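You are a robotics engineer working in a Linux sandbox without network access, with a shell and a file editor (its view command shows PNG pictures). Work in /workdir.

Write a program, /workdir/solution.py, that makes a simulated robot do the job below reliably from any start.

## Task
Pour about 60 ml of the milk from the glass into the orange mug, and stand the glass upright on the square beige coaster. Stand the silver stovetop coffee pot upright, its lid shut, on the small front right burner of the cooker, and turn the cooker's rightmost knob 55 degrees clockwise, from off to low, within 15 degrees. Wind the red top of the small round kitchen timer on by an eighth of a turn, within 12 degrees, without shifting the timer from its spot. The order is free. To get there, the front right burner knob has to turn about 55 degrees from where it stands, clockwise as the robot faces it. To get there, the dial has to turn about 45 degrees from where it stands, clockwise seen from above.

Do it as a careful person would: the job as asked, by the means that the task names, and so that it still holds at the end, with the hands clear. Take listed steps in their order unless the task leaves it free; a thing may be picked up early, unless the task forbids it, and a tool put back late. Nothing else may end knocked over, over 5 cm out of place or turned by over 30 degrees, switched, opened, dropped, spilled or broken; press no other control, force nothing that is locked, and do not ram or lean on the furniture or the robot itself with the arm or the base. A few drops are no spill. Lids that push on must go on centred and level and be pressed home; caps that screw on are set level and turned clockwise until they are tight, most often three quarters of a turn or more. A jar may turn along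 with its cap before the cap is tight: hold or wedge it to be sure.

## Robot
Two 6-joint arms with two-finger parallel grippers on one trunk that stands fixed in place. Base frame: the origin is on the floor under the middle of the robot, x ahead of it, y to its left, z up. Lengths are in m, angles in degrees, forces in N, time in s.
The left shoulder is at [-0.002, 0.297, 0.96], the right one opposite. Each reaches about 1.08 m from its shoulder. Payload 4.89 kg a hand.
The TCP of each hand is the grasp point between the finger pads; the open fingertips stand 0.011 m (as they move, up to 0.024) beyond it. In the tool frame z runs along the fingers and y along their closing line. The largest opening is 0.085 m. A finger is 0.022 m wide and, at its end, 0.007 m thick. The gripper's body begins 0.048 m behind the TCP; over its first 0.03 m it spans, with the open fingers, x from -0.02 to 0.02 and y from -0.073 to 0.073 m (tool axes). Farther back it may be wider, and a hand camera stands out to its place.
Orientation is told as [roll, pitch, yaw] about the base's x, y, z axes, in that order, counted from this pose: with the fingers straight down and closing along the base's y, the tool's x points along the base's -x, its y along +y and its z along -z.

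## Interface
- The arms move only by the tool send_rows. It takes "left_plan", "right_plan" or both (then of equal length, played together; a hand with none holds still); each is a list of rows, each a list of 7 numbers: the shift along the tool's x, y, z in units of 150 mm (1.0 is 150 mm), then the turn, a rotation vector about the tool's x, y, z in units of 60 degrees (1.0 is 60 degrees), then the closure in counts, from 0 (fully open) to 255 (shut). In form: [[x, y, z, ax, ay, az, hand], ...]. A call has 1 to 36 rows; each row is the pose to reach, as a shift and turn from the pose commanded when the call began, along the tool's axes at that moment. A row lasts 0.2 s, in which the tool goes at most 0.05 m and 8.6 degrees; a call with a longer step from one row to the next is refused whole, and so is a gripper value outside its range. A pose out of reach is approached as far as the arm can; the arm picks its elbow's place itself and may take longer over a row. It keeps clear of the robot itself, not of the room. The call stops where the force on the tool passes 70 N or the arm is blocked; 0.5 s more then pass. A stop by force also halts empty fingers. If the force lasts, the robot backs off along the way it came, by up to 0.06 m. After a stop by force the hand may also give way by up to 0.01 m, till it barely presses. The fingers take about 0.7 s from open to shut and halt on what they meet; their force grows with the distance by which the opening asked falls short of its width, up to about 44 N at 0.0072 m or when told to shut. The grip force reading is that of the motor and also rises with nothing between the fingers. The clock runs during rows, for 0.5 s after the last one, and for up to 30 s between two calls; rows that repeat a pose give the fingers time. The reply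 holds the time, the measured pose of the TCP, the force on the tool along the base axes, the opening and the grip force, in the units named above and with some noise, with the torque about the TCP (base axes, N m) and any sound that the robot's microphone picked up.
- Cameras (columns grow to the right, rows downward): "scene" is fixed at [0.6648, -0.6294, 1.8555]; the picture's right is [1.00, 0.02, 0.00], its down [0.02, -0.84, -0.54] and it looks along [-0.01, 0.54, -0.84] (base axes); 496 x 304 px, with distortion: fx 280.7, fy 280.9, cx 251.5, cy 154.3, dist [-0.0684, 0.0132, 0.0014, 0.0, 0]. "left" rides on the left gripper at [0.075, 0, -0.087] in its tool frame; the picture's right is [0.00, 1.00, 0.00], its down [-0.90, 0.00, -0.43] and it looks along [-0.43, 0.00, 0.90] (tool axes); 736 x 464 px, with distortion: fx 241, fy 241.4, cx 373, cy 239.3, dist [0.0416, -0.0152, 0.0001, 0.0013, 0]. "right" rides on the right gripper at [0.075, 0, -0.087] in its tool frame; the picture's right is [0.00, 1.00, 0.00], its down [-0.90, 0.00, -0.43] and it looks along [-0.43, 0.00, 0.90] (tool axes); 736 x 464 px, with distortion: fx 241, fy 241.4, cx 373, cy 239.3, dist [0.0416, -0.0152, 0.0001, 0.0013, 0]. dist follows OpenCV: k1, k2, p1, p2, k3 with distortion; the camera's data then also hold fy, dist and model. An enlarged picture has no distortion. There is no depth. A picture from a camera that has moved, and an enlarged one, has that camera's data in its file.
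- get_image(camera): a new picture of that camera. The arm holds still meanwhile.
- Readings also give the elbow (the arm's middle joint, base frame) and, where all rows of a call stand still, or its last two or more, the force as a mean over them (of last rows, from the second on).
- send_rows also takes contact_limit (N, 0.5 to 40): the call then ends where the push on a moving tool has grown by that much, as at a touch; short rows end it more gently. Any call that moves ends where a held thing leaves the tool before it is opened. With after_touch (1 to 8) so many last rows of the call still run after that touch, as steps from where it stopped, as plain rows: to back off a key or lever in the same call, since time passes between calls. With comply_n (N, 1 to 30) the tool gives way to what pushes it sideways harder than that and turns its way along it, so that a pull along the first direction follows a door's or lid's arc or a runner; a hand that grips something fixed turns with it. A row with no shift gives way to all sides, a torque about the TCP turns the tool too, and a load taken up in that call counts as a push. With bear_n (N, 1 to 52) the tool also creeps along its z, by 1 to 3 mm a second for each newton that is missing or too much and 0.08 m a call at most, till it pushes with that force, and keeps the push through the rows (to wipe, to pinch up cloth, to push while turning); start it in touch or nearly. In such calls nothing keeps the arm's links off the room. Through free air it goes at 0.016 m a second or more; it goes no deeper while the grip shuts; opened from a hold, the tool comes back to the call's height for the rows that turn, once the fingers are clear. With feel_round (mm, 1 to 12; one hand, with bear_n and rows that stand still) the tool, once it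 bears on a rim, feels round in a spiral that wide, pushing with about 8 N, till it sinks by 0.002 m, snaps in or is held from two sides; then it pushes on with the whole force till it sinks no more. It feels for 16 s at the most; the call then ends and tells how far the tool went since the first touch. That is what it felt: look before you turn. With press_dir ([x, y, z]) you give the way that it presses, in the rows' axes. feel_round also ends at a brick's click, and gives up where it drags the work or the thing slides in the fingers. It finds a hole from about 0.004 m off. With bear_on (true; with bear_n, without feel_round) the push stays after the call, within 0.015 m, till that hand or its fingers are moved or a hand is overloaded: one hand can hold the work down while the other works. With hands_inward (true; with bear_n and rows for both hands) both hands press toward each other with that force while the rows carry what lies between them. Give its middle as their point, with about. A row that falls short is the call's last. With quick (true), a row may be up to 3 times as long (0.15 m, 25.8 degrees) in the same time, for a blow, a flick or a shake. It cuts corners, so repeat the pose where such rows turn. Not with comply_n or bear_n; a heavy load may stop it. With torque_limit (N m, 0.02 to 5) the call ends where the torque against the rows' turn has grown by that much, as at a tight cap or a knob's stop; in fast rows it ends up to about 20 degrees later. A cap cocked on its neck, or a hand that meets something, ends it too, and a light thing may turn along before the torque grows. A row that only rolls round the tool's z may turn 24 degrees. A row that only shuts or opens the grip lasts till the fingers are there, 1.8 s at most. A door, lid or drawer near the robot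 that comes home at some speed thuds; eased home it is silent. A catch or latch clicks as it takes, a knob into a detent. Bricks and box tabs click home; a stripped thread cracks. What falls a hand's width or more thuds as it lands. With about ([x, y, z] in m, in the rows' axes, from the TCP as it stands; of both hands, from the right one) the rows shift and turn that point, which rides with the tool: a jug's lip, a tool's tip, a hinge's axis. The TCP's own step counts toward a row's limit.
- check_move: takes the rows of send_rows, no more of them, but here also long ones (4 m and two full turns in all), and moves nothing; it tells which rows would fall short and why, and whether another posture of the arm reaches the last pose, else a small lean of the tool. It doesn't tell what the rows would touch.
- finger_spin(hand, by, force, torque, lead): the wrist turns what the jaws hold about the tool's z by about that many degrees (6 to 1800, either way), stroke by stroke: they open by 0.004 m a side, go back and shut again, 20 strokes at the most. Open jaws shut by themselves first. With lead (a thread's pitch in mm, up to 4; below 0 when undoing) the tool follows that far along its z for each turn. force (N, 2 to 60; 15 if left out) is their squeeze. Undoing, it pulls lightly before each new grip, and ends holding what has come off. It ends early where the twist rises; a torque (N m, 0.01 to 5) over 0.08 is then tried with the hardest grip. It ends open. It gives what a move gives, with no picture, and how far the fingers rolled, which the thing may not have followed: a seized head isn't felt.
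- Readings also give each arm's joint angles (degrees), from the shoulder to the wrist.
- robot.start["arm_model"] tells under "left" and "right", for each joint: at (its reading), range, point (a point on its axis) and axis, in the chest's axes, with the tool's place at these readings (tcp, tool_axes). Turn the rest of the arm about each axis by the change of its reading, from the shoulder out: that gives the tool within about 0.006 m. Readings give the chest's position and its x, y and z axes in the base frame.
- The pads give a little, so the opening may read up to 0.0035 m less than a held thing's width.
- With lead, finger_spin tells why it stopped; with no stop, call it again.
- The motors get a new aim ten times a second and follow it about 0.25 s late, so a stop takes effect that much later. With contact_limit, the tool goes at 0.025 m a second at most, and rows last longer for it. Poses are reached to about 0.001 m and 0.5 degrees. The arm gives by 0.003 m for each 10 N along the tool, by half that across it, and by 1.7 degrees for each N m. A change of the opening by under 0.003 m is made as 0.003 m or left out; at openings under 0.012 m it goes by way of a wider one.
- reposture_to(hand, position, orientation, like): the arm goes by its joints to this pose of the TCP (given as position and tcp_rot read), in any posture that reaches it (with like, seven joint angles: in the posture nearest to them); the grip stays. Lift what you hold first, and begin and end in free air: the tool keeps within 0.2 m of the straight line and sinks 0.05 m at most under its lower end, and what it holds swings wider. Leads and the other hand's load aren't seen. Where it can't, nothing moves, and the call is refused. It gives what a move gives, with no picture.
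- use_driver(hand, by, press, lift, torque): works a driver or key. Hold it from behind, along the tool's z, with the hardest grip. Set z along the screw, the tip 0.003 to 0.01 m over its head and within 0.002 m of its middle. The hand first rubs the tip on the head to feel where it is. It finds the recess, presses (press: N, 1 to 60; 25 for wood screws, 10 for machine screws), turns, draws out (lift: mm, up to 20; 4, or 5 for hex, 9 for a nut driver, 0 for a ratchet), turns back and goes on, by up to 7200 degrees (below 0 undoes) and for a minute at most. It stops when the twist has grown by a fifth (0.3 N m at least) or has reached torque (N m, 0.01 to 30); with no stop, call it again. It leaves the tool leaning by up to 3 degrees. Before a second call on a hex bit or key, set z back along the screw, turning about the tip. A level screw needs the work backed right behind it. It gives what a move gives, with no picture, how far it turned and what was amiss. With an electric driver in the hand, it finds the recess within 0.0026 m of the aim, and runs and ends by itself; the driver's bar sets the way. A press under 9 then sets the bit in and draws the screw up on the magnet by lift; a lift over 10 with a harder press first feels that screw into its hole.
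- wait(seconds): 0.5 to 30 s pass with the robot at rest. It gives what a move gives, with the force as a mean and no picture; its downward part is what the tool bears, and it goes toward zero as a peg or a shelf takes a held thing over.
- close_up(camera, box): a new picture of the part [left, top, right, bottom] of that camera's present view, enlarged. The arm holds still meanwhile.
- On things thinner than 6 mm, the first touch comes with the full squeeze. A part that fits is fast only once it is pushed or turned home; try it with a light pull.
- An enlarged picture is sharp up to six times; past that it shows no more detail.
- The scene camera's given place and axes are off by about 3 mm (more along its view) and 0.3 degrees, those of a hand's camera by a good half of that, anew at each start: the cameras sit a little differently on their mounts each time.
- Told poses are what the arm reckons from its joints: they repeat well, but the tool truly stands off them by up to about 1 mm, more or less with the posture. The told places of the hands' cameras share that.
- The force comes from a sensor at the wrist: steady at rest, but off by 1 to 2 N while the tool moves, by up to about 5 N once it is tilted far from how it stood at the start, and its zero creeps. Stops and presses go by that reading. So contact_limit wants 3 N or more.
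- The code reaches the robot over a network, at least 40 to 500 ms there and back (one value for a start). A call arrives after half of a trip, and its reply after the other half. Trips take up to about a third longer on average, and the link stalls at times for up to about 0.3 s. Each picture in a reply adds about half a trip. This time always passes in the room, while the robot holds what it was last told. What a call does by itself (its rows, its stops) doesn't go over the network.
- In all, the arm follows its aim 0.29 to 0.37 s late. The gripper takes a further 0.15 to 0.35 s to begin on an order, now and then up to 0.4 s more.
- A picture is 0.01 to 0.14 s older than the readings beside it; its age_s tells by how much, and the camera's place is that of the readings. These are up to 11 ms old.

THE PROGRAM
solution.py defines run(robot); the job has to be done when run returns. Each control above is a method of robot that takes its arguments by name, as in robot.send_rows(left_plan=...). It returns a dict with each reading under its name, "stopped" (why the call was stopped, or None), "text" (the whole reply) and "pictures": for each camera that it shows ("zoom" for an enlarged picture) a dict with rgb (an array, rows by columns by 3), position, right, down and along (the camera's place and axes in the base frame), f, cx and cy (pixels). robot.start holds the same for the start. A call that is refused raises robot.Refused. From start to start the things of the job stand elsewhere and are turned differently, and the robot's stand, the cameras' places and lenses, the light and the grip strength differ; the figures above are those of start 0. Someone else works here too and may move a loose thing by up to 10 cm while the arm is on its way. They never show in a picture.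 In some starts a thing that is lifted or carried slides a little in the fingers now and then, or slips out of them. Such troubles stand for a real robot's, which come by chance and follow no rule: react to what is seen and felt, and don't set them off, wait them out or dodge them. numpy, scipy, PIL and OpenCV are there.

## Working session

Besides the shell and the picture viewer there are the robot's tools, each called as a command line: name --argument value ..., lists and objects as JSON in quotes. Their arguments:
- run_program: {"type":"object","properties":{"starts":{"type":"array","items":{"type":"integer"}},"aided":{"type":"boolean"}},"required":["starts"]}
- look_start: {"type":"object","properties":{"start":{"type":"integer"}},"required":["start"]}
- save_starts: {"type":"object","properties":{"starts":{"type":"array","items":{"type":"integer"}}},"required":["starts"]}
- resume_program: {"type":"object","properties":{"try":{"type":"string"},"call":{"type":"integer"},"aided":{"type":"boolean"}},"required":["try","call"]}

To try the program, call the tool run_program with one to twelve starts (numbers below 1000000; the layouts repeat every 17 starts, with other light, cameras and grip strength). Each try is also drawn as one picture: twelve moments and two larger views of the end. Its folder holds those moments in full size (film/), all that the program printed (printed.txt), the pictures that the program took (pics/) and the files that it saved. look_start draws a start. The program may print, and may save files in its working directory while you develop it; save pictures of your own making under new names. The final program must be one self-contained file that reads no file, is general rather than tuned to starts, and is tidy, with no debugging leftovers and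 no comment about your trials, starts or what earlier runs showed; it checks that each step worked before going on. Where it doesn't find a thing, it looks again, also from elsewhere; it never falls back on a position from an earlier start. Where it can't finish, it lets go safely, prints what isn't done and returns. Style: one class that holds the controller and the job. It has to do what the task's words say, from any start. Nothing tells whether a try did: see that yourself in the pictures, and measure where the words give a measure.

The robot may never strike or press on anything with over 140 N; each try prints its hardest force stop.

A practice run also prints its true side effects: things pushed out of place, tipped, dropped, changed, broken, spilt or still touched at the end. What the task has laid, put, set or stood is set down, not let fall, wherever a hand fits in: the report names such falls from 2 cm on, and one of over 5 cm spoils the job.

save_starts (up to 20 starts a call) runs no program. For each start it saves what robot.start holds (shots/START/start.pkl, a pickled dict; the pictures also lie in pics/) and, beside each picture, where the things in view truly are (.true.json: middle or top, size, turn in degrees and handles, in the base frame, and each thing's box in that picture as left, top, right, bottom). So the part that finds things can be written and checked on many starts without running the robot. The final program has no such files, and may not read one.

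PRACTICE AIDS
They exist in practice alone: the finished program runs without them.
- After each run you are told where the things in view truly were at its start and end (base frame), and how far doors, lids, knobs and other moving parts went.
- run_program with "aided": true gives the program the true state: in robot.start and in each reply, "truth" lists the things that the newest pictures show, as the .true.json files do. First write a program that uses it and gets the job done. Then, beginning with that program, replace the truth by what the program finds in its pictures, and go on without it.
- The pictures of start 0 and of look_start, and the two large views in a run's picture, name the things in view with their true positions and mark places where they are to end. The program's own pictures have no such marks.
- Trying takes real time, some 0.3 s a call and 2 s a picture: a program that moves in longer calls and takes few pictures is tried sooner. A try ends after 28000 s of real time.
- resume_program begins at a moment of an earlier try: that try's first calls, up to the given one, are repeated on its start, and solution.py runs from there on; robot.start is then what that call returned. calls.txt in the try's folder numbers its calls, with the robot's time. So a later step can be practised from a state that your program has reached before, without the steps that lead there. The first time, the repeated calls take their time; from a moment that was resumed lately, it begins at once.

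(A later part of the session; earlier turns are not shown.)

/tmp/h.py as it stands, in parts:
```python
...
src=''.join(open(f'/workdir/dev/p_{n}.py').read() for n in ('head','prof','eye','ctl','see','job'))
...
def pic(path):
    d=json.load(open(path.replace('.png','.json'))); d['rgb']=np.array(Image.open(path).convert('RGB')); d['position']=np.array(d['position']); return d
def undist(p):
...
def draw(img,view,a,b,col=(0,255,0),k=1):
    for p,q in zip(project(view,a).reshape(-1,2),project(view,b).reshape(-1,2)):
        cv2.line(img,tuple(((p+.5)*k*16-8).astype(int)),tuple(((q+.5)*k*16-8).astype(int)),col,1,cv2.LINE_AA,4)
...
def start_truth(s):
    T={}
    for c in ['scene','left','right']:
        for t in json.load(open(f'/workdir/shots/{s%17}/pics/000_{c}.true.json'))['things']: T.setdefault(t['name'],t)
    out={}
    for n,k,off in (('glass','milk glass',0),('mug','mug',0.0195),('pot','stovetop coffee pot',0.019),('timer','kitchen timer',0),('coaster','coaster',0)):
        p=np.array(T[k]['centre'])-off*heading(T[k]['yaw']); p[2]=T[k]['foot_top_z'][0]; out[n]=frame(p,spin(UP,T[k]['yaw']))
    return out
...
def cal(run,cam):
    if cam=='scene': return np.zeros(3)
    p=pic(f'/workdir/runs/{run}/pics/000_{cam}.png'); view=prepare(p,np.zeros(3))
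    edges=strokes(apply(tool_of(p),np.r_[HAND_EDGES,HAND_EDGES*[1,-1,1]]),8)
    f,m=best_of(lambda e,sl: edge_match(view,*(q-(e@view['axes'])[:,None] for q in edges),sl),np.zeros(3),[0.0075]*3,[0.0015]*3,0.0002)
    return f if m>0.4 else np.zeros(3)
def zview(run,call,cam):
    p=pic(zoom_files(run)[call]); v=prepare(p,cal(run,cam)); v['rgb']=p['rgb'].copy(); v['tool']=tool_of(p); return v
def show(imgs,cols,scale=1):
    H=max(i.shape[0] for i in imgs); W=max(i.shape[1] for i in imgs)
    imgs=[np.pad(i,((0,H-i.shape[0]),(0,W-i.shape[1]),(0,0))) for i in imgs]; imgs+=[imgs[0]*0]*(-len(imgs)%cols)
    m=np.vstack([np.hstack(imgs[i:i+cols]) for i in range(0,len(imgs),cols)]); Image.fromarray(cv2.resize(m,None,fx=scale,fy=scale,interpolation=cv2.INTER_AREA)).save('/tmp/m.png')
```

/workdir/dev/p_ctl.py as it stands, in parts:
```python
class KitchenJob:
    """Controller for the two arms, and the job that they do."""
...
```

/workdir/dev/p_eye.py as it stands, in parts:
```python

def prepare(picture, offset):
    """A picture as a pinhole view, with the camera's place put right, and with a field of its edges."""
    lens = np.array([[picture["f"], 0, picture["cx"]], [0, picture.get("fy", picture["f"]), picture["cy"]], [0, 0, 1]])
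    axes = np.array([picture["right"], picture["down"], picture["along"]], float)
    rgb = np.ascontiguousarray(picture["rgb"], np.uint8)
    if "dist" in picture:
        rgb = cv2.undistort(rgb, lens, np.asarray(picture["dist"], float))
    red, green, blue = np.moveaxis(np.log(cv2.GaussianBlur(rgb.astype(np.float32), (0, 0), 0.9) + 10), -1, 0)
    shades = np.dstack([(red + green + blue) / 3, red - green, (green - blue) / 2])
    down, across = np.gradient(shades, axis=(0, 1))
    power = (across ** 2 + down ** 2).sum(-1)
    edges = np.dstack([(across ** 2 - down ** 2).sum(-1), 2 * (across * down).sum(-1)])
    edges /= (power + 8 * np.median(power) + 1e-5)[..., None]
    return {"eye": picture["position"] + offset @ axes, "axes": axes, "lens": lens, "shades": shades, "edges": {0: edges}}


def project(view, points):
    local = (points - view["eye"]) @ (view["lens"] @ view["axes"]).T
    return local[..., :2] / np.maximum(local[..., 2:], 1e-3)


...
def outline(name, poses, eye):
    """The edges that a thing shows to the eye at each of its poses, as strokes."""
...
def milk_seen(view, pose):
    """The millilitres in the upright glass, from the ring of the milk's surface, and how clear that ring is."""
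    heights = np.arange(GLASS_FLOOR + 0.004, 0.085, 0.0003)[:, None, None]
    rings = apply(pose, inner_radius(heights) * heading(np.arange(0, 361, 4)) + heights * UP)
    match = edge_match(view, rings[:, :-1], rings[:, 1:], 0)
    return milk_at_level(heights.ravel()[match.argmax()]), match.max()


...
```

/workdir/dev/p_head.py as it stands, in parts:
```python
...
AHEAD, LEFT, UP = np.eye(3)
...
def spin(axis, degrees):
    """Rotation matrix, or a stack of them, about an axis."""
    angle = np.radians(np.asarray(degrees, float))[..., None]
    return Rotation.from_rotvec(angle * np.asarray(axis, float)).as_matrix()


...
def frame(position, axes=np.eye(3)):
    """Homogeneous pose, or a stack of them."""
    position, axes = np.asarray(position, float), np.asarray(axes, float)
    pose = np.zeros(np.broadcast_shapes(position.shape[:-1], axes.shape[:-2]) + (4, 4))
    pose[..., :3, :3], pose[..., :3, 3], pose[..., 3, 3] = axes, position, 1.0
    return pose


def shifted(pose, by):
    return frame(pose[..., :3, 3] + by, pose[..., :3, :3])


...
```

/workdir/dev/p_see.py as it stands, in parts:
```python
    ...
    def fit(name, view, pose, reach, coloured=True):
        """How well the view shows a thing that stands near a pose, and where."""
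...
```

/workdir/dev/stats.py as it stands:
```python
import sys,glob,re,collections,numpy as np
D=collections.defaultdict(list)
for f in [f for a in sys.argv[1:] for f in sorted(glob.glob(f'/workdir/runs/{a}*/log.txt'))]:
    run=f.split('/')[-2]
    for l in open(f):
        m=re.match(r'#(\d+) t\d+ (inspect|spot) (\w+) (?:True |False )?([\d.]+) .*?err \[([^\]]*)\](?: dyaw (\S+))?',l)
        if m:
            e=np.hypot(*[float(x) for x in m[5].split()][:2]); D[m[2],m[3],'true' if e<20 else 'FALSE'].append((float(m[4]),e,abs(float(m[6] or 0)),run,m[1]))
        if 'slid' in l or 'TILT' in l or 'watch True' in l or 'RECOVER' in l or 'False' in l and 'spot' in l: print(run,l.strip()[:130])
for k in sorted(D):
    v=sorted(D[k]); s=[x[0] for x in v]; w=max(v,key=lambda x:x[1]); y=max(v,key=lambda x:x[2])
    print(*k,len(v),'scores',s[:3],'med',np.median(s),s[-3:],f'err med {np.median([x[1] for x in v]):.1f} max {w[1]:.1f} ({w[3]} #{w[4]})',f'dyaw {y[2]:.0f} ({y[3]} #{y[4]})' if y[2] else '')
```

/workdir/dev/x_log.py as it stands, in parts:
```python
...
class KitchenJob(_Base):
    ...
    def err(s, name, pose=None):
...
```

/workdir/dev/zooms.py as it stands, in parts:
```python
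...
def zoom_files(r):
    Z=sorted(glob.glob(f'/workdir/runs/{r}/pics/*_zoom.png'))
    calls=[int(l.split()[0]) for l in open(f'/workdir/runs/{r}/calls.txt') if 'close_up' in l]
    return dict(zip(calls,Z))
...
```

```bash
cd /workdir; grep -v -E "inspect (timer|mug|pot|coaster|shaker)" runs/012_start41/log.txt | cut -c1-150 | head -90; grep errors runs/012*/log.txt | sed 's/array//g'
```

```text
#4 t3 cooker [0.6453632 0.3309248 0.928    ] [0.4 0.9 0. ]
#19 t3 inspect glass 0.71 [ 0.811 -0.16   0.91 ] yaw 0 err [-1.2  1.4  0. ] [0.71 0.45 0.64]
#26 t3 errors {'left': array([ 0.1, -2.1,  0.3]), 'right': array([ 1.6, -0.3,  0.8]), 'scene': array([-2.5, -0.7, -2.4])}
#26 t3 == place_pot
#26 t3 take pot left 0.081
#31 t23 watch False 0.6s
#32 t23 spot pot True 0.54 [0.657 0.071 0.91 ] yaw 0 err [-0.6  0.7  0. ] dyaw -1 
#34 t26 spot pot True 0.47 [0.659 0.071 0.91 ] yaw 0 err [1.4 0.7 0. ] dyaw -1 
#38 t34 load pot  0.0808 [0.66  0.071 0.929] yaw -0 err [ 0.1 -0.3  0. ] dyaw -1 tilt 0 
#39 t39 load pot  0.0808 [0.645 0.331 0.954] yaw 15 err [-0.3 -0.4  0. ] dyaw -1 tilt 0 
#42 t39 watch False 0.6s
   #43 t43.2 ['stopped in row 9 (left hand): the force on the tool changed ']
#46 t47 spot pot True 0.68 [0.643 0.331 0.928] yaw 15 err [-1.6  0.4  0. ] dyaw -1 
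#51 t53 watch False 0.5s
#51 t53 == serve_milk
#51 t53 plan pour az 48 gamma 60 lift 15 onset 48.0 end 74.0
#51 t53 take glass right 0.0635
#67 t62 watch False 1.2s
#68 t62 spot glass True 0.42 [ 0.812 -0.16   0.91 ] yaw 0 err [0.2 1.1 0. ] [148.1]
#70 t68 spot glass True 0.4 [ 0.812 -0.16   0.91 ] yaw 0 err [-0.1  1.4  0. ] [149.]
#73 t74 spot glass False 0.25 [ 0.812 -0.16   0.91 ] yaw 0 err [-0.1  1.4  0. ] [149.]
#73 t74 RECOVER
#80 t83 watch False 0.5s
#95 t83 inspect glass 0.71 [ 0.811 -0.16   0.91 ] yaw 0 err [-1.3  1.1  0. ] [0.71 0.45 0.64]
#101 t83 == serve_milk
#101 t83 plan pour az 38 gamma 60 lift 15 onset 48.0 end 74.0
#101 t83 take glass right 0.0635
#117 t98 watch False 1.3s
#118 t98 spot glass True 0.46 [ 0.812 -0.16   0.91 ] yaw 0 err [-0.1  1.4  0. ] [148.1]
#120 t105 spot glass True 0.41 [ 0.812 -0.16   0.91 ] yaw 0 err [0.3 1.4 0. ] [149.]
#123 t110 spot glass False 0.27 [ 0.812 -0.16   0.91 ] yaw 0 err [0.3 1.4 0. ] [149.]
#123 t110 RECOVER
#130 t120 watch False 0.5s
#145 t120 inspect glass 0.71 [ 0.811 -0.16   0.91 ] yaw 0 err [-1.2  1.4  0. ] [0.71 0.46 0.63]
#151 t120 == serve_milk
#151 t120 plan pour az 38 gamma 60 lift 15 onset 48.0 end 74.0
#151 t120 take glass right 0.0635
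#167 t135 watch False 1.3s
#168 t135 spot glass True 0.43 [ 0.812 -0.159  0.91 ] yaw 0 err [0.1 1.8 0. ] [148.1]
#170 t142 spot glass True 0.42 [ 0.812 -0.16   0.91 ] yaw 0 err [0.1 1.4 0. ] [148.1]
#173 t148 spot glass False 0.26 [ 0.812 -0.16   0.91 ] yaw 0 err [0.1 1.4 0. ] [148.1]
#173 t148 RECOVER
#180 t158 watch False 0.6s
#195 t158 inspect glass 0.71 [ 0.811 -0.16   0.91 ] yaw 0 err [-1.1  1.1  0. ] [0.71 0.44 0.64]
#201 t158 == serve_milk
#201 t158 plan pour az 38 gamma 60 lift 15 onset 48.0 end 74.0
#201 t158 take glass right 0.0635
#206 t173 watch False 0.6s
#207 t173 spot glass True 0.45 [ 0.812 -0.159  0.91 ] yaw 0 err [0.3 1.6 0. ] [148.1]
#209 t176 spot glass True 0.39 [ 0.812 -0.16   0.91 ] yaw 0 err [0.3 1.3 0. ] [149.]
#212 t181 spot glass False 0.26 [ 0.812 -0.16   0.91 ] yaw 0 err [0.3 1.3 0. ] [149.]
#212 t181 RECOVER
#219 t191 watch False 0.5s
#234 t191 inspect glass 0.72 [ 0.811 -0.16   0.91 ] yaw 0 err [-1.2  1.3  0. ] [0.72 0.46 0.63]
#240 t191 == serve_milk
#240 t191 plan pour az 38 gamma 60 lift 15 onset 48.0 end 74.0
#240 t191 take glass right 0.0635
#245 t206 watch False 0.6s
#246 t206 spot glass True 0.46 [ 0.812 -0.16   0.91 ] yaw 0 err [-0.   1.3  0. ] [148.1]
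#248 t209 spot glass True 0.38 [ 0.812 -0.159  0.91 ] yaw 0 err [0.3 1.6 0. ] [148.1]
#251 t214 spot glass False 0.24 [ 0.812 -0.159  0.91 ] yaw 0 err [0.3 1.6 0. ] [148.1]
#251 t214 RECOVER
#258 t224 watch False 0.5s
#273 t224 inspect glass 0.7 [ 0.811 -0.16   0.91 ] yaw 0 err [-1.2  1.3  0. ] [0.7  0.44 0.64]
#279 t224 == turn_knob
#282 t240 knob 0.8 (0.0, array([-0. ,  0.1, -1.3]))
   #286 t249.6 ['heard: click']
#289 t253 knob 55.8 (56.1, array([ 0.4,  0.9, -1.3]))
#294 t261 watch False 0.6s
#294 t261 == wind_timer
#296 t265 spot timer True 0.66 [ 0.581 -0.129  0.91 ] yaw 0 err [0.  0.2 0. ] 
#296 t265 timer yaw 30.0 mark None 0.0
#298 t269 spot timer True 0.59 [ 0.58  -0.128  0.91 ] yaw 0 err [-0.8  1.   0. ] 
#298 t269 timer yaw -70.0 mark None 0.0
#301 t279 spot timer True 0.66 [ 0.582 -0.128  0.91 ] yaw 0 err [0.9 1.  0. ] 
#301 t279 timer yaw 120.0 mark None 0.0
#304 t290 spot timer True 0.58 [ 0.581 -0.127  0.91 ] yaw 0 err [0.  1.5 0. ] 
#304 t290 timer yaw -140.0 mark 11 0.0
#306 t293 spot timer True 0.59 [ 0.58  -0.128  0.91 ] yaw 0 err [-0.8  1.2  0. ] 
#315 t310 spot timer True 0.58 [ 0.58  -0.127  0.91 ] yaw 0 err [-0.3  2.   0. ] 
#315 t310 timer yaw -140.0 mark 10 46.3
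#319 t315 watch False 0.6s
#319 t315 == serve_milk
#319 t315 plan pour az 38 gamma 60 lift 15 onset 48.0 end 74.0
#319 t315 take glass right 0.0635
#332 t323 watch False 1.0s
#333 t323 spot glass True 0.43 [ 0.812 -0.16   0.91 ] yaw 0 err [0.1 1.3 0. ] [148.1]
#335 t329 spot glass True 0.39 [ 0.812 -0.16   0.91 ] yaw 0 err [0.1 1.3 0. ] [148.1]
#338 t334 spot glass True 0.27 [ 0.814 -0.159  0.91 ] yaw 0 err [1.6 1.6 0. ] [146.4]
#341 t338 load glass  0.0616 [ 0.814 -0.159  0.93 ] yaw -0 err [ 2.  -0.4 -0.4] tilt 0 [146.4]
runs/012_start36/log.txt:#26 t3 errors {'left': ([1. , 0.1, 1.7]), 'right': ([-1.6,  0.9,  3.4]), 'scene': ([-2. , -1.9,  2.9])}
runs/012_start37/log.txt:#26 t3 errors {'left': ([ 0.5,  0.3, -1.7]), 'right': ([-1.3, -0.7, -0.7]), 'scene': ([1. , 4.8, 4.8])}
runs/012_start38/log.txt:#25 t3 errors {'left': ([0.9, 0.2, 2.2]), 'right': ([-0.4,  0.2,  2.6]), 'scene': ([ 1.8,  3. , 13.9])}
runs/012_start39/log.txt:#26 t4 errors {'left': ([0. , 0.2, 1. ]), 'right': ([ 1.2, -0.7,  3.2]), 'scene': ([7.8, 0.3, 6.1])}
runs/012_start40/log.txt:#29 t3 errors {'left': ([ 0.4, -1.3,  1.1]), 'right': ([0.5, 1.2, 2.1]), 'scene': ([ 2.8,  2.6, 10.2])}
runs/012_start41/log.txt:#26 t3 errors {'left': ([ 0.1, -2.1,  0.3]), 'right': ([ 1.6, -0.3,  0.8]), 'scene': ([-2.5, -0.7, -2.4])}
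runs/012_start45/log.txt:#25 t3 errors {'left': ([ 1.1, -0.2, -0.1]), 'right': ([0.9, 1.4, 3.6]), 'scene': ([-0.5,  3.5, 10.8])}
runs/012_start46/log.txt:#28 t5 errors {'left': ([ 0.1,  0.6, -0.8]), 'right': ([-1.4, -2.5, -1.8]), 'scene': ([ 7.6, 18.7,  9.9])}
runs/012_start49/log.txt:#26 t4 errors {'left': ([ 1.1, -1. , -3.3]), 'right': ([ 1.4, -1.4,  0.9]), 'scene': ([-2.3, -0.1, -4.8])}
runs/012_start51/log.txt:#31 t4 errors {'left': ([-0.8, -1.4, -0.3]), 'right': ([ 1.9,  1.5, -1. ]), 'scene': ([-2.5,  0.3,  6.6])}
```

```bash
cd /workdir; grep -E "knob|click" runs/012_start46/log.txt; grep -E "glass|mug|pour" runs/012_start45/log.txt | cut -c1-150; python3 dev/stats.py 012 | grep -v TILT | grep -v start41 | cut -c1-200
```

```text
#101 t153 == turn_knob
#104 t164 knob -0.8 (0.0, array([ 3. , -0.6, -1.7]))
   #108 t174.1 ['heard: click']
#111 t179 knob 48.0 (49.6, array([ 1.2,  0.5, -0.5]))
#13 t3 inspect mug 0.76 [ 0.955 -0.185  0.91 ] yaw 172 err [-0.8 -2.7  0. ] dyaw -1 [0.76 0.56 0.71]
#19 t3 inspect glass 0.73 [ 0.741 -0.477  0.91 ] yaw 0 err [-0.6  1.8  0. ] [0.73 0.49 0.5 ]
#50 t45 plan pour az 15 gamma 70 lift 15 onset 48.0 end 74.0
#50 t45 take glass right 0.0635
#56 t52 spot glass True 0.39 [ 0.744 -0.478  0.91 ] yaw 0 err [2.3 1.3 0. ] [117.4]
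#58 t54 spot glass True 0.3 [ 0.744 -0.478  0.91 ] yaw 0 err [2.  1.3 0. ] [117.4]
#61 t59 spot glass True 0.28 [ 0.745 -0.477  0.91 ] yaw 0 err [3.5 2.4 0. ] [115.8]
#64 t62 load glass  0.0625 [ 0.746 -0.477  0.93 ] yaw 0 err [2.8 1.3 0.1] tilt 0 [113.4]
#64 t62 plan pour az 5 gamma 90 lift 9 onset 55.5 end 72.2
#66 t66 load glass  0.0625 [ 0.957 -0.336  0.965] yaw 9 err [ 2.3  1.6 -0.3] tilt 0 [115.8]
#79 t66 spot mug True 0.34 [ 0.96  -0.176  0.91 ] yaw 172 err [4.3 6.1 0. ] dyaw -1 
#85 t78 load glass  0.0625 [ 0.959 -0.288  1.017] yaw 8 err [ 3.3  0.9 25.3] TILT 46 tilt 46 [115.8]
#101 t94 load glass  0.0625 [ 0.962 -0.326  0.966] yaw 9 err [2.6 1.6 0.6] tilt 0 []
#103 t98 load glass  0.0625 [ 0.676 -0.317  0.944] yaw 15 err [2.6 1.5 0.6] tilt 0 [55.6]
#110 t105 spot glass True 0.37 [ 0.68  -0.318  0.917] yaw 15 err [5.4 1.2 0. ] [48.9]
inspect coaster FALSE 10 scores [0.26, 0.27, 0.33] med 0.37 [0.38, 0.38, 0.39] err med 127.7 max 176.8 (012_start51 #63) 
inspect coaster true 34 scores [0.34, 0.38, 0.39] med 0.655 [0.83, 0.83, 0.87] err med 1.4 max 16.3 (012_start49 #74) 
inspect glass true 16 scores [0.53, 0.55, 0.56] med 0.6599999999999999 [0.71, 0.72, 0.73] err med 1.8 max 6.3 (012_start51 #22) 
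inspect mug true 16 scores [0.76, 0.76, 0.8] med 0.81 [0.82, 0.82, 0.82] err med 2.2 max 4.7 (012_start51 #13) dyaw 4 (012_start37 #13)
inspect pot FALSE 2 scores [0.44, 0.69] med 0.565 [0.44, 0.69] err med 263.4 max 311.5 (012_start51 #19) dyaw 44 (012_start46 #19)
inspect shaker FALSE 11 scores [0.12, 0.13, 0.16] med 0.19 [0.21, 0.23, 0.28] err med 85.0 max 135.8 (012_start38 #57) 
inspect shaker true 8 scores [0.27, 0.5, 0.52] med 0.53 [0.53, 0.53, 0.6] err med 2.4 max 4.6 (012_start38 #24) 
inspect timer true 16 scores [0.75, 0.77, 0.77] med 0.815 [0.85, 0.85, 0.85] err med 0.8 max 2.6 (012_start38 #10) 
spot glass true 59 scores [0.24, 0.25, 0.26] med 0.42 [0.57, 0.57, 0.58] err med 2.0 max 5.5 (012_start45 #110) 
spot mug true 10 scores [0.34, 0.41, 0.49] med 0.665 [0.72, 0.75, 0.77] err med 3.0 max 7.5 (012_start45 #79) dyaw 2 (012_start49 #77)
spot pot true 32 scores [0.37, 0.37, 0.38] med 0.54 [0.67, 0.68, 0.68] err med 1.0 max 5.0 (012_start40 #37) dyaw 7 (012_start51 #51)
spot timer true 47 scores [0.58, 0.58, 0.59] med 0.74 [0.82, 0.83, 0.84] err med 1.3 max 2.6 (012_start39 #127) 
```

```bash
cd /workdir; grep "inspect pot" runs/012_start51/log.txt runs/012_start46/log.txt | cut -c1-160; cat > /tmp/t1.py <<'EOF'
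exec(open('/tmp/h.py').read())
imgs=[]
for run,call,cam,name in [('012_start41',68,'right','glass'),('012_start41',70,'right','glass'),('012_start41',73,'right','glass'),('012_start45',58,'right','glass'),('012_start45',61,'right','glass'),('012_start45',79,'right','mug')]:
    v=zview(run,call,cam); P=start_truth(int(run.split('start')[1]))[name]
    m,f=KitchenJob.fit(name,v,P,0.016,False); im=v['rgb']; a,b=outline(name,P[None],v['eye']); im2=im.copy(); draw(im2,v,a[0],b[0]); im=(im*0.65+im2*0.35).astype(np.uint8); imgs.append(im); print(run,call,m,(f-P)[:3,3]*1000,im.shape)
show(imgs,3,0.75)
EOF
python3 /tmp/t1.py
```

```text
runs/012_start51/log.txt:#16 t4 inspect pot 0.73 [0.747 0.009 0.91 ] yaw 56 err [ 1.7 -0.5  0. ] dyaw 2 [0.73 0.46 0.61]
runs/012_start51/log.txt:#19 t4 inspect pot 0.69 [0.661 0.309 0.928] yaw 26 err [-84.6 299.8  18. ] dyaw -28 [0.05 0.32 0.69]
runs/012_start46/log.txt:#16 t5 inspect pot 0.68 [0.7   0.024 0.91 ] yaw 66 err [ 2.7 -1.3  0. ] dyaw -1 [0.59 0.68 0.29]
runs/012_start46/log.txt:#19 t5 inspect pot 0.44 [0.504 0.119 0.91 ] yaw 23 err [-194.    93.3    0. ] dyaw -44 [0.19 0.44 0.16]
012_start41 68 0.4052258770033654 [0.  0.8 0. ] (461, 736, 3)
012_start41 70 0.39351048161561547 [-0.24  0.88  0.  ] (461, 736, 3)
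012_start41 73 0.2391656562419935 [1.44 0.8  0.  ] (461, 736, 3)
012_start45 58 0.31752374738236633 [1.76 1.12 0.  ] (461, 736, 3)
012_start45 61 0.27337912803761993 [3.12 2.24 0.  ] (461, 736, 3)
012_start45 79 0.3319998993251298 [3.68 4.32 0.  ] (461, 736, 3)
```

View /tmp/m.png

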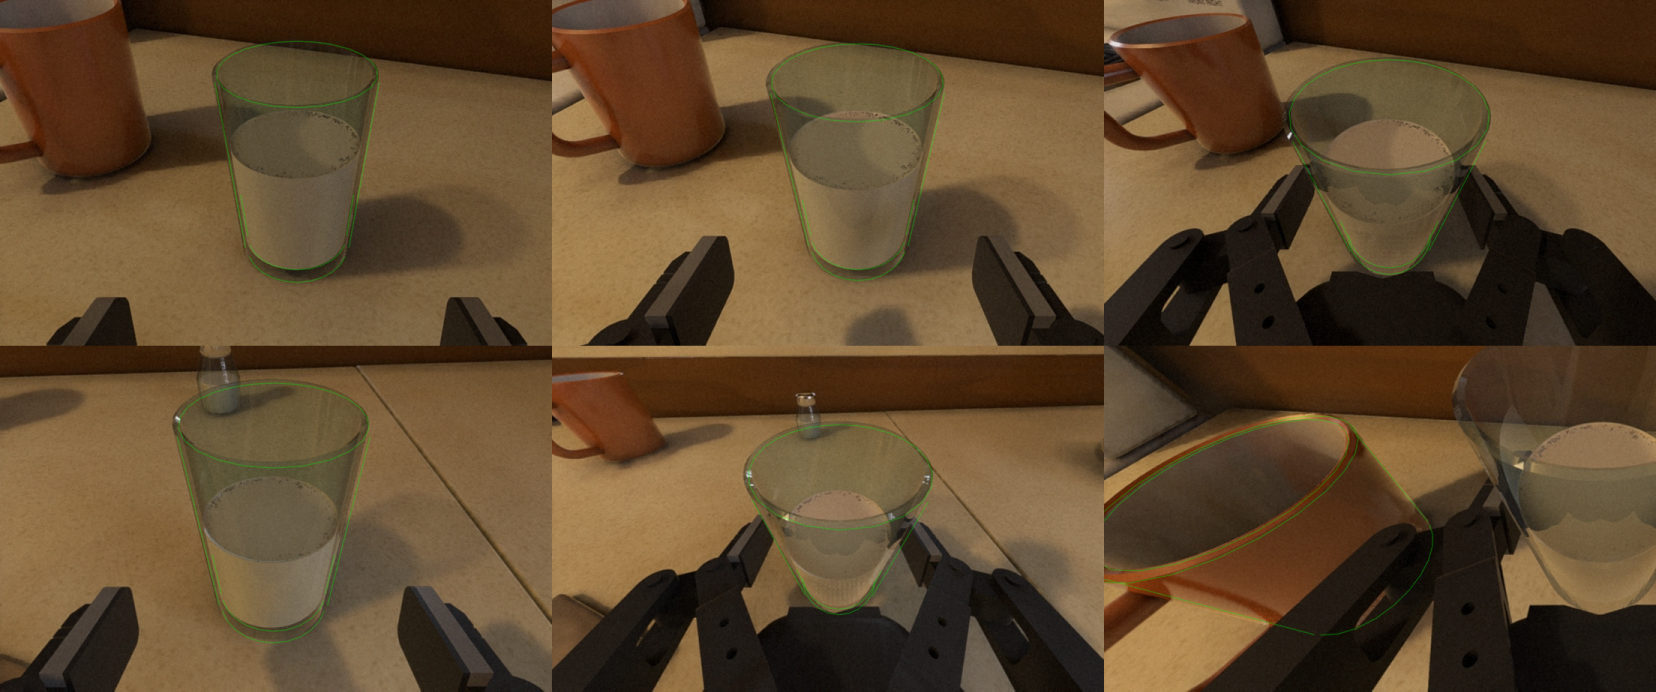

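```bash
cd /workdir; cat > /tmp/t2.py <<'EOF'
exec(open('/tmp/h.py').read())
import re,os,inspect as _i
cases=[]
for run in sorted(os.listdir('/workdir/runs')):
    if run[:3] not in('010','011','012'): continue
    hand=None; k=0
    for l in open(f'/workdir/runs/{run}/log.txt'):
        m=re.match(r'#\d+ t\d+ take (\w+) (\w+)',l)
        if m: hand=m[2]; k=0
        m=re.match(r'#(\d+) t\d+ spot (glass) \w+ [\d.]+ \[([^\]]*)\].*?err \[([^\]]*)\]',l)
        if m:
            p=np.array(m[3].split(),float)-np.array(m[4].split(),float)/1000
            if run!='012_start41' or int(m[1])<80: cases.append((run,int(m[1]),hand,k,p))
            k+=1
print(len(cases))
base=src[src.index('def prepare('):src.index('def project(')]
rng=np.random.default_rng(0)
for sig,fl in [(0.9,8),(1.4,8),(2.0,8),(2.8,8),(1.4,4),(2.0,4)]:
    exec(base.replace('(0, 0), 0.9)',f'(0, 0), {sig})').replace('8 * np.median',f'{fl} * np.median'))
    R=[]
    for run,call,hand,k,p in cases:
        v=zview(run,call,hand); P=frame(p)
        m,f=KitchenJob.fit('glass',v,P,0.016,False)
        e=(f-P)[:3,3]; ax=v['tool'][:3,2]*[1,1,0]; ax/=np.linalg.norm(ax)
        fm=max(KitchenJob.fit('glass',v,shifted(P,0.035*d),0.016,False)[0] for d in (ax,np.cross(UP,ax)))
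        R.append((k,m,fm,e@ax*1000,e@np.cross(UP,ax)*1000))
    R=np.array(R)
    for k in range(4):
        r=R[R[:,0]==k]; print(sig,fl,'k',k,len(r),'true',np.sort(r[:,1])[[0,1,2,len(r)//2]].round(2),'false',np.sort(r[:,2])[[len(r)//2,-2,-1]].round(2),'along',r[:,3].mean().round(1),r[:,3].std().round(1),abs(r[:,3]).max().round(1),'across',r[:,4].mean().round(1),r[:,4].std().round(1),flush=True)
EOF
python3 /tmp/t2.py
```

```text
122
0.9 8 k 0 31 true [0.33 0.4  0.4  0.51] false [0.18 0.25 0.25] along 0.9 1.1 4.4 across 0.3 0.9
0.9 8 k 1 31 true [0.31 0.31 0.34 0.46] false [0.17 0.23 0.26] along 0.8 1.0 2.7 across 0.3 0.9
0.9 8 k 2 31 true [0.24 0.27 0.3  0.42] false [0.15 0.18 0.19] along 1.4 1.0 3.5 across 0.2 1.0
0.9 8 k 3 29 true [0.33 0.37 0.38 0.48] false [0.2  0.25 0.26] along 1.0 1.1 2.8 across -0.1 0.8
1.4 8 k 0 31 true [0.42 0.47 0.49 0.58] false [0.2  0.29 0.29] along 1.2 1.1 4.3 across 0.3 0.8
1.4 8 k 1 31 true [0.39 0.4  0.4  0.53] false [0.2  0.26 0.31] along 1.0 1.0 3.7 across 0.3 0.9
1.4 8 k 2 31 true [0.3  0.36 0.38 0.48] false [0.17 0.21 0.21] along 1.5 1.0 3.5 across 0.2 1.0
1.4 8 k 3 29 true [0.42 0.45 0.47 0.56] false [0.25 0.3  0.3 ] along 1.3 1.1 3.1 across -0.1 0.9
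2.0 8 k 0 31 true [0.52 0.52 0.56 0.63] false [0.22 0.32 0.33] along 1.5 1.2 3.4 across 0.3 0.9
2.0 8 k 1 31 true [0.46 0.47 0.5  0.59] false [0.22 0.29 0.33] along 1.3 1.1 4.1 across 0.3 1.0
2.0 8 k 2 31 true [0.37 0.41 0.41 0.51] false [0.19 0.23 0.23] along 1.4 1.2 3.9 across 0.1 1.0
2.0 8 k 3 29 true [0.49 0.53 0.54 0.62] false [0.27 0.32 0.33] along 1.8 1.2 3.9 across -0.0 0.9
2.8 8 k 0 31 true [0.58 0.59 0.62 0.69] false [0.24 0.34 0.34] along 1.8 1.4 3.8 across 0.3 1.0
2.8 8 k 1 31 true [0.54 0.54 0.55 0.62] false [0.24 0.31 0.33] along 1.5 1.1 4.2 across 0.1 1.1
2.8 8 k 2 31 true [0.41 0.42 0.43 0.51] false [0.21 0.24 0.25] along 1.3 1.3 3.9 across 0.3 1.1
2.8 8 k 3 29 true [0.57 0.58 0.59 0.66] false [0.29 0.35 0.36] along 2.2 1.3 4.2 across -0.1 0.9
1.4 4 k 0 31 true [0.5  0.55 0.55 0.66] false [0.22 0.31 0.33] along 1.3 1.2 4.3 across 0.3 0.8
1.4 4 k 1 31 true [0.45 0.47 0.48 0.61] false [0.22 0.29 0.35] along 1.2 1.1 3.8 across 0.3 1.0
1.4 4 k 2 31 true [0.38 0.44 0.45 0.55] false [0.2  0.24 0.24] along 1.4 1.0 3.8 across 0.2 0.9
1.4 4 k 3 29 true [0.49 0.52 0.53 0.64] false [0.28 0.33 0.34] along 1.4 1.1 3.2 across -0.1 0.9
2.0 4 k 0 31 true [0.61 0.61 0.65 0.72] false [0.25 0.36 0.36] along 1.7 1.3 3.4 across 0.2 0.9
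2.0 4 k 1 31 true [0.54 0.56 0.6  0.67] false [0.25 0.32 0.36] along 1.4 1.1 4.1 across 0.4 1.0
2.0 4 k 2 31 true [0.45 0.46 0.5  0.6 ] false [0.22 0.27 0.27] along 1.5 1.1 3.9 across 0.1 1.0
2.0 4 k 3 29 true [0.59 0.59 0.62 0.7 ] false [0.3  0.36 0.39] along 2.0 1.3 3.9 across -0.1 0.9
```

```bash
cd /workdir; cat > /tmp/t3.py <<'EOF'
exec(open('/tmp/h.py').read())
import re,os,collections
ins=[];spots=[]
for run in sorted(os.listdir('/workdir/runs')):
    if run[:3] not in('011','012'): continue
    hand=None
    for l in open(f'/workdir/runs/{run}/log.txt'):
        m=re.match(r'#\d+ t\d+ take (\w+) (\w+)',l)
        if m: hand=m[2]
        m=re.match(r'#(\d+) t(\d+) inspect (\w+) [\d.]+ \[([^\]]*)\] yaw (\S+)(?: err \[([^\]]*)\])?.*\[([^\]]*)\]$',l)
        if m and int(m[2])<8:
            p=np.array(m[4].split(),float); e=np.array((m[6] or '0 0 0').split(),float)/1000; n=len(m[7].split())
            true=np.hypot(*e[:2])<0.02
            for c in range(int(m[1])-n+1,int(m[1])+1): ins.append((run,c,m[3],true,frame(p-e*true,spin(UP,float(m[5])))))
        m=re.match(r'#(\d+) t\d+ spot (mug|pot|timer) \w+ [\d.]+ \[([^\]]*)\].*?err \[([^\]]*)\]',l)
        if m: spots.append((run,int(m[1]),m[2],hand,frame(np.array(m[3].split(),float)-np.array(m[4].split(),float)/1000)))
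base=src[src.index('def prepare('):src.index('def project(')]
for sig,fl in [(0.9,8),(1.8,8),(2.5,8)]:
    exec(base.replace('(0, 0), 0.9)',f'(0, 0), {sig})').replace('8 * np.median',f'{fl} * np.median'))
    D=collections.defaultdict(list)
    for run,c,name,true,P in ins:
        p=pic(zoom_files(run)[c]); cam='scene' if p['position'][2]>1.6 else 'left' if p['position'][1]>-0.03 else 'right'
        v=prepare(p,cal(run,cam)); m,f=KitchenJob.fit(name,v,P,0.012 if cam!='scene' else 0.022)
        D['inspect',name,cam=='scene',true].append((m,np.hypot(*(f-P)[:2,3])*1000))
    for run,c,name,hand,P in spots:
        if name=='timer': hand='right' if P[1,3]<-0.05 else 'left'
        v=zview(run,c,hand); m,f=KitchenJob.fit(name,v,P,0.016,False)
        D['spot',name,0,1].append((m,np.hypot(*(f-P)[:2,3])*1000))
        D['spot',name,0,0].append((max(KitchenJob.fit(name,v,shifted(P,0.035*d),0.016,False)[0] for d in (AHEAD,LEFT)),0))
    for k in sorted(D):
        r=np.array(D[k]); s=np.sort(r[:,0]); print(sig,*k,len(r),s[[0,min(1,len(s)-1),len(s)//2,-1]].round(2),'err',np.percentile(r[:,1],[50,90,100]).round(1),flush=True)
EOF
python3 /tmp/t3.py | sort -k2,5 -s
```

```text
0.9 inspect coaster False False 2 [0.02 0.2  0.2  0.2 ] err [ 8.3 13.6 14.9]
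1.8 inspect coaster False False 2 [0.05 0.27 0.27 0.27] err [ 8.5 14.2 15.6]
2.5 inspect coaster False False 2 [0.05 0.3  0.3  0.3 ] err [ 8.8 14.7 16.2]
0.9 inspect coaster False True 46 [0.31 0.31 0.69 0.86] err [2.7 5.2 6.4]
1.8 inspect coaster False True 46 [0.41 0.41 0.8  0.94] err [3.  5.1 5.9]
2.5 inspect coaster False True 46 [0.44 0.44 0.83 0.96] err [2.8 5.2 5.6]
0.9 inspect coaster True False 1 [0.18 0.18 0.18 0.18] err [3.4 3.4 3.4]
1.8 inspect coaster True False 1 [0.26 0.26 0.26 0.26] err [12.6 12.6 12.6]
2.5 inspect coaster True False 1 [0.29 0.29 0.29 0.29] err [12.6 12.6 12.6]
0.9 inspect coaster True True 23 [0.07 0.5  0.7  0.82] err [ 5.9  8.9 26.1]
1.8 inspect coaster True True 23 [0.1  0.59 0.79 0.94] err [ 6.   9.1 26. ]
2.5 inspect coaster True True 23 [0.11 0.58 0.78 0.97] err [ 6.   9.  25.8]
0.9 inspect glass False True 36 [0.42 0.43 0.57 0.75] err [2.4 4.4 7.2]
1.8 inspect glass False True 36 [0.55 0.57 0.7  0.85] err [2.3 4.6 6.9]
2.5 inspect glass False True 36 [0.63 0.64 0.74 0.88] err [2.4 5.  6.9]
0.9 inspect glass True True 18 [0.31 0.46 0.57 0.63] err [ 5.2 10.2 25.6]
1.8 inspect glass True True 18 [0.37 0.59 0.7  0.73] err [ 5.2 11.4 26. ]
2.5 inspect glass True True 18 [0.36 0.64 0.73 0.77] err [ 5.3 11.7 26. ]
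0.9 inspect mug False True 36 [0.14 0.36 0.69 0.81] err [3.  5.1 5.7]
1.8 inspect mug False True 36 [0.14 0.42 0.82 0.89] err [2.9 4.8 5.5]
2.5 inspect mug False True 36 [0.15 0.45 0.84 0.92] err [3.1 5.3 7.2]
0.9 inspect mug True True 18 [0.3  0.61 0.79 0.83] err [ 5.1 10.2 28. ]
1.8 inspect mug True True 18 [0.35 0.68 0.83 0.86] err [ 4.9 10.7 28.3]
2.5 inspect mug True True 18 [0.35 0.67 0.81 0.87] err [ 4.6 10.7 28.3]
0.9 inspect pot False False 4 [0.03 0.19 0.32 0.43] err [13.5 17.7 19.1]
1.8 inspect pot False False 4 [0.03 0.24 0.37 0.46] err [13.9 15.8 16.3]
2.5 inspect pot False False 4 [0.04 0.25 0.39 0.47] err [13.8 17.2 18.4]
0.9 inspect pot False True 36 [0.46 0.47 0.64 0.75] err [2.1 3.7 4.6]
1.8 inspect pot False True 36 [0.58 0.63 0.74 0.82] err [2.2 4.1 4.8]
2.5 inspect pot False True 36 [0.61 0.64 0.73 0.83] err [2.6 4.7 5.1]
0.9 inspect pot True False 2 [0.15 0.69 0.69 0.69] err [12.4 21.9 24.3]
1.8 inspect pot True False 2 [0.19 0.78 0.78 0.78] err [12.9 22.  24.3]
2.5 inspect pot True False 2 [0.21 0.75 0.75 0.75] err [13.  22.  24.3]
0.9 inspect pot True True 18 [0.44 0.5  0.6  0.69] err [ 5.8 10.5 26.7]
1.8 inspect pot True True 18 [0.44 0.53 0.64 0.74] err [ 5.8 10.9 21.4]
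2.5 inspect pot True True 18 [0.44 0.46 0.59 0.71] err [ 5.8 11.4 28.1]
0.9 inspect shaker False True 40 [0.12 0.2  0.43 0.56] err [ 3.6  8.5 17.7]
1.8 inspect shaker False True 40 [0.17 0.22 0.56 0.68] err [ 3.4  9.  17.5]
2.5 inspect shaker False True 40 [0.2  0.22 0.63 0.73] err [ 3.5  8.8 19.7]
0.9 inspect shaker True True 11 [0.15 0.45 0.57 0.66] err [ 0.5 14.5 19.3]
1.8 inspect shaker True True 11 [0.17 0.6  0.64 0.71] err [ 0.8 15.  19.3]
2.5 inspect shaker True True 11 [0.19 0.6  0.66 0.72] err [ 1.4 11.8 15.2]
0.9 inspect timer False True 36 [0.63 0.65 0.74 0.79] err [1.7 3.2 3.8]
1.8 inspect timer False True 36 [0.76 0.77 0.83 0.88] err [1.8 3.  4. ]
2.5 inspect timer False True 36 [0.81 0.82 0.86 0.9 ] err [1.7 3.2 4.5]
0.9 inspect timer True True 18 [0.26 0.37 0.76 0.85] err [ 4.7 10.3 21.5]
1.8 inspect timer True True 18 [0.37 0.44 0.84 0.91] err [ 5.  10.6 21.6]
2.5 inspect timer True True 18 [0.42 0.46 0.82 0.91] err [ 5.2 11.  25.8]
0.9 spot mug 0 0 21 [0.07 0.11 0.18 0.29] err [0. 0. 0.]
1.8 spot mug 0 0 21 [0.11 0.14 0.25 0.38] err [0. 0. 0.]
2.5 spot mug 0 0 21 [0.13 0.16 0.26 0.4 ] err [0. 0. 0.]
0.9 spot mug 0 1 21 [0.34 0.39 0.67 0.77] err [2.3 3.4 6.2]
1.8 spot mug 0 1 21 [0.48 0.57 0.76 0.84] err [2.5 3.4 6.5]
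2.5 spot mug 0 1 21 [0.57 0.61 0.73 0.87] err [2.7 5.6 6.2]
0.9 spot pot 0 0 62 [0.1  0.12 0.24 0.31] err [0. 0. 0.]
1.8 spot pot 0 0 62 [0.14 0.14 0.28 0.36] err [0. 0. 0.]
2.5 spot pot 0 0 62 [0.13 0.15 0.27 0.36] err [0. 0. 0.]
0.9 spot pot 0 1 62 [0.34 0.35 0.53 0.7 ] err [1.4 2.6 4.7]
1.8 spot pot 0 1 62 [0.36 0.38 0.56 0.74] err [1.5 3.7 6.6]
2.5 spot pot 0 1 62 [0.32 0.32 0.52 0.7 ] err [2.  4.8 6.9]
0.9 spot timer 0 0 88 [0.05 0.07 0.17 0.3 ] err [0. 0. 0.]
1.8 spot timer 0 0 88 [0.1  0.11 0.22 0.37] err [0. 0. 0.]
2.5 spot timer 0 0 88 [0.11 0.14 0.25 0.44] err [0. 0. 0.]
0.9 spot timer 0 1 88 [0.56 0.58 0.72 0.84] err [1.2 1.9 2.5]
1.8 spot timer 0 1 88 [0.73 0.73 0.83 0.92] err [1.2 1.7 2.3]
2.5 spot timer 0 1 88 [0.77 0.78 0.86 0.94] err [1.2 1.9 2.4]
```

```bash
cd /workdir; cat > /tmp/t4.py <<'EOF'
exec(open('/tmp/h.py').read())
import re,os,collections
cases=collections.defaultdict(list)
for run in sorted(os.listdir('/workdir/runs')):
    if run[:3] not in('010','011','012'): continue
    hand=None; after=False
    for l in open(f'/workdir/runs/{run}/log.txt'):
        m=re.match(r'#\d+ t\d+ take (\w+) (\w+)',l)
        if m: hand=m[2]
        m=re.match(r'#(\d+) t\d+ (spot|load) glass .*?\[([^\]]*)\] yaw (\S+) err.*\[([\d. ]*)\]$',l)
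        if m and not re.search(r'tilt [1-9]\d',l):
            after|= m[5]=='' or float(m[5])<100
            if len(cases[run,after])<7: cases[run,after].append((int(m[1]),hand,np.array(m[3].split(),float)))
base=src[src.index('def prepare('):src.index('def project(')]
out=collections.defaultdict(dict)
for sig in (0.9,1.8):
    exec(base.replace('(0, 0), 0.9)',f'(0, 0), {sig})'))
    for key,cs in cases.items():
        r=[]
        for c,hand,p in cs:
            v=zview(key[0],c,hand); m,f=KitchenJob.fit('glass',v,frame(p),0.004,False); r.append(milk_seen(v,f))
        out[key][sig]=np.array(r)
for sig in (0.9,1.8):
    dev=np.concatenate([o[sig][:,0]-np.median(np.r_[o[0.9][:,0],o[1.8][:,0]]) for o in out.values()]); sc=np.concatenate([o[sig][:,1] for o in out.values()])
    print(sig,len(dev),'mean',np.median(dev),'abs pct',np.percentile(abs(dev),[50,90,97,100]).round(1),'outliers',np.c_[dev,sc][abs(dev)>7].round(2).tolist(),'scores',np.percentile(sc,[0,5,20,50]).round(2))
    print([round(np.median(out[r,False][sig][:,0])-np.median(out[r,True][sig][:,0]),1) for r,a in out if a])
EOF
python3 /tmp/t4.py | sed 's/np.float64//g'
```

```text
0.9 226 mean 0.0 abs pct [ 0.8  3.1  5.4 39. ] outliers [[9.29, 0.26], [-8.81, 0.15], [7.7, 0.56], [-38.97, 0.14]] scores [0.13 0.2  0.32 0.43]
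[(76.2), (62.4), (66.3), (53.9), (59.8), (59.5), (67.7), (61.2), (62.2), (64.6), (60.6), (63.6), (64.6), (65.1), (62.6), (59.5), (67.1), (64.0), (65.4), (68.0), (60.9), (61.1), (65.4), (64.2), (66.3), (64.6)]
1.8 226 mean 0.0 abs pct [ 0.8  2.5  5.7 40.5] outliers [[-10.36, 0.26], [16.49, 0.15], [7.7, 0.69], [-40.46, 0.31]] scores [0.15 0.27 0.39 0.51]
[(75.6), (62.4), (65.5), (53.8), (59.9), (60.3), (66.2), (61.2), (63.7), (63.8), (59.8), (63.5), (65.3), (65.1), (63.4), (61.1), (67.1), (63.9), (68.4), (65.6), (60.9), (58.6), (66.9), (64.2), (64.7), (63.0)]
```

```bash
cd /workdir; cat > /tmp/t5.py <<'EOF'
exec(open('/tmp/h.py').read())
import re,os,collections
base=src[src.index('def prepare('):src.index('def project(')]
exec(base.replace('(0, 0), 0.9)',f'(0, 0), 1.8)'))
sp=[]
for run in sorted(os.listdir('/workdir/runs')):
    if run[:3] not in('011','012'): continue
    hand=None
    for l in open(f'/workdir/runs/{run}/log.txt'):
        m=re.match(r'#\d+ t\d+ take (\w+) (\w+)',l)
        if m: hand=m[2]
        m=re.match(r'#(\d+) t\d+ spot (pot) \w+ ([\d.]+) \[([^\]]*)\].*?err \[([^\]]*)\]',l)
        if m: sp.append((float(m[3]),run,int(m[1]),hand,frame(np.array(m[4].split(),float)-np.array(m[5].split(),float)/1000)))
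sp.sort(key=lambda x:x[0]); imgs=[]
for s,run,c,hand,P in sp[:5]+[(0,'012_start51',19,'scene',frame([0.661,0.309,0.928]))]:
    v=zview(run,c,hand); m,f=KitchenJob.fit('pot',v,P,0.016,False); im=v['rgb']; a,b=outline('pot',P[None],v['eye']); im2=im.copy(); draw(im2,v,a[0],b[0]); imgs.append((im*0.65+im2*0.35).astype(np.uint8)); print(run,c,s,m,(f-P)[:3,3]*1000)
show(imgs,3,0.7)
EOF
python3 /tmp/t5.py
```

```text
011_start34 36 0.33 0.35780778702655747 [ 2.8  -2.72  0.  ]
011_start50 72 0.35 0.4406883459095715 [5.2 1.2 0. ]
011_start50 74 0.36 0.4419606924441907 [2.72 1.2  0.  ]
012_start36 34 0.37 0.4588170245101254 [2.32 0.32 0.  ]
012_start39 34 0.37 0.3839458010192982 [ 0.   -1.52  0.  ]
012_start51 19 0 0.7798433391372579 [0.   1.52 0.  ]
```

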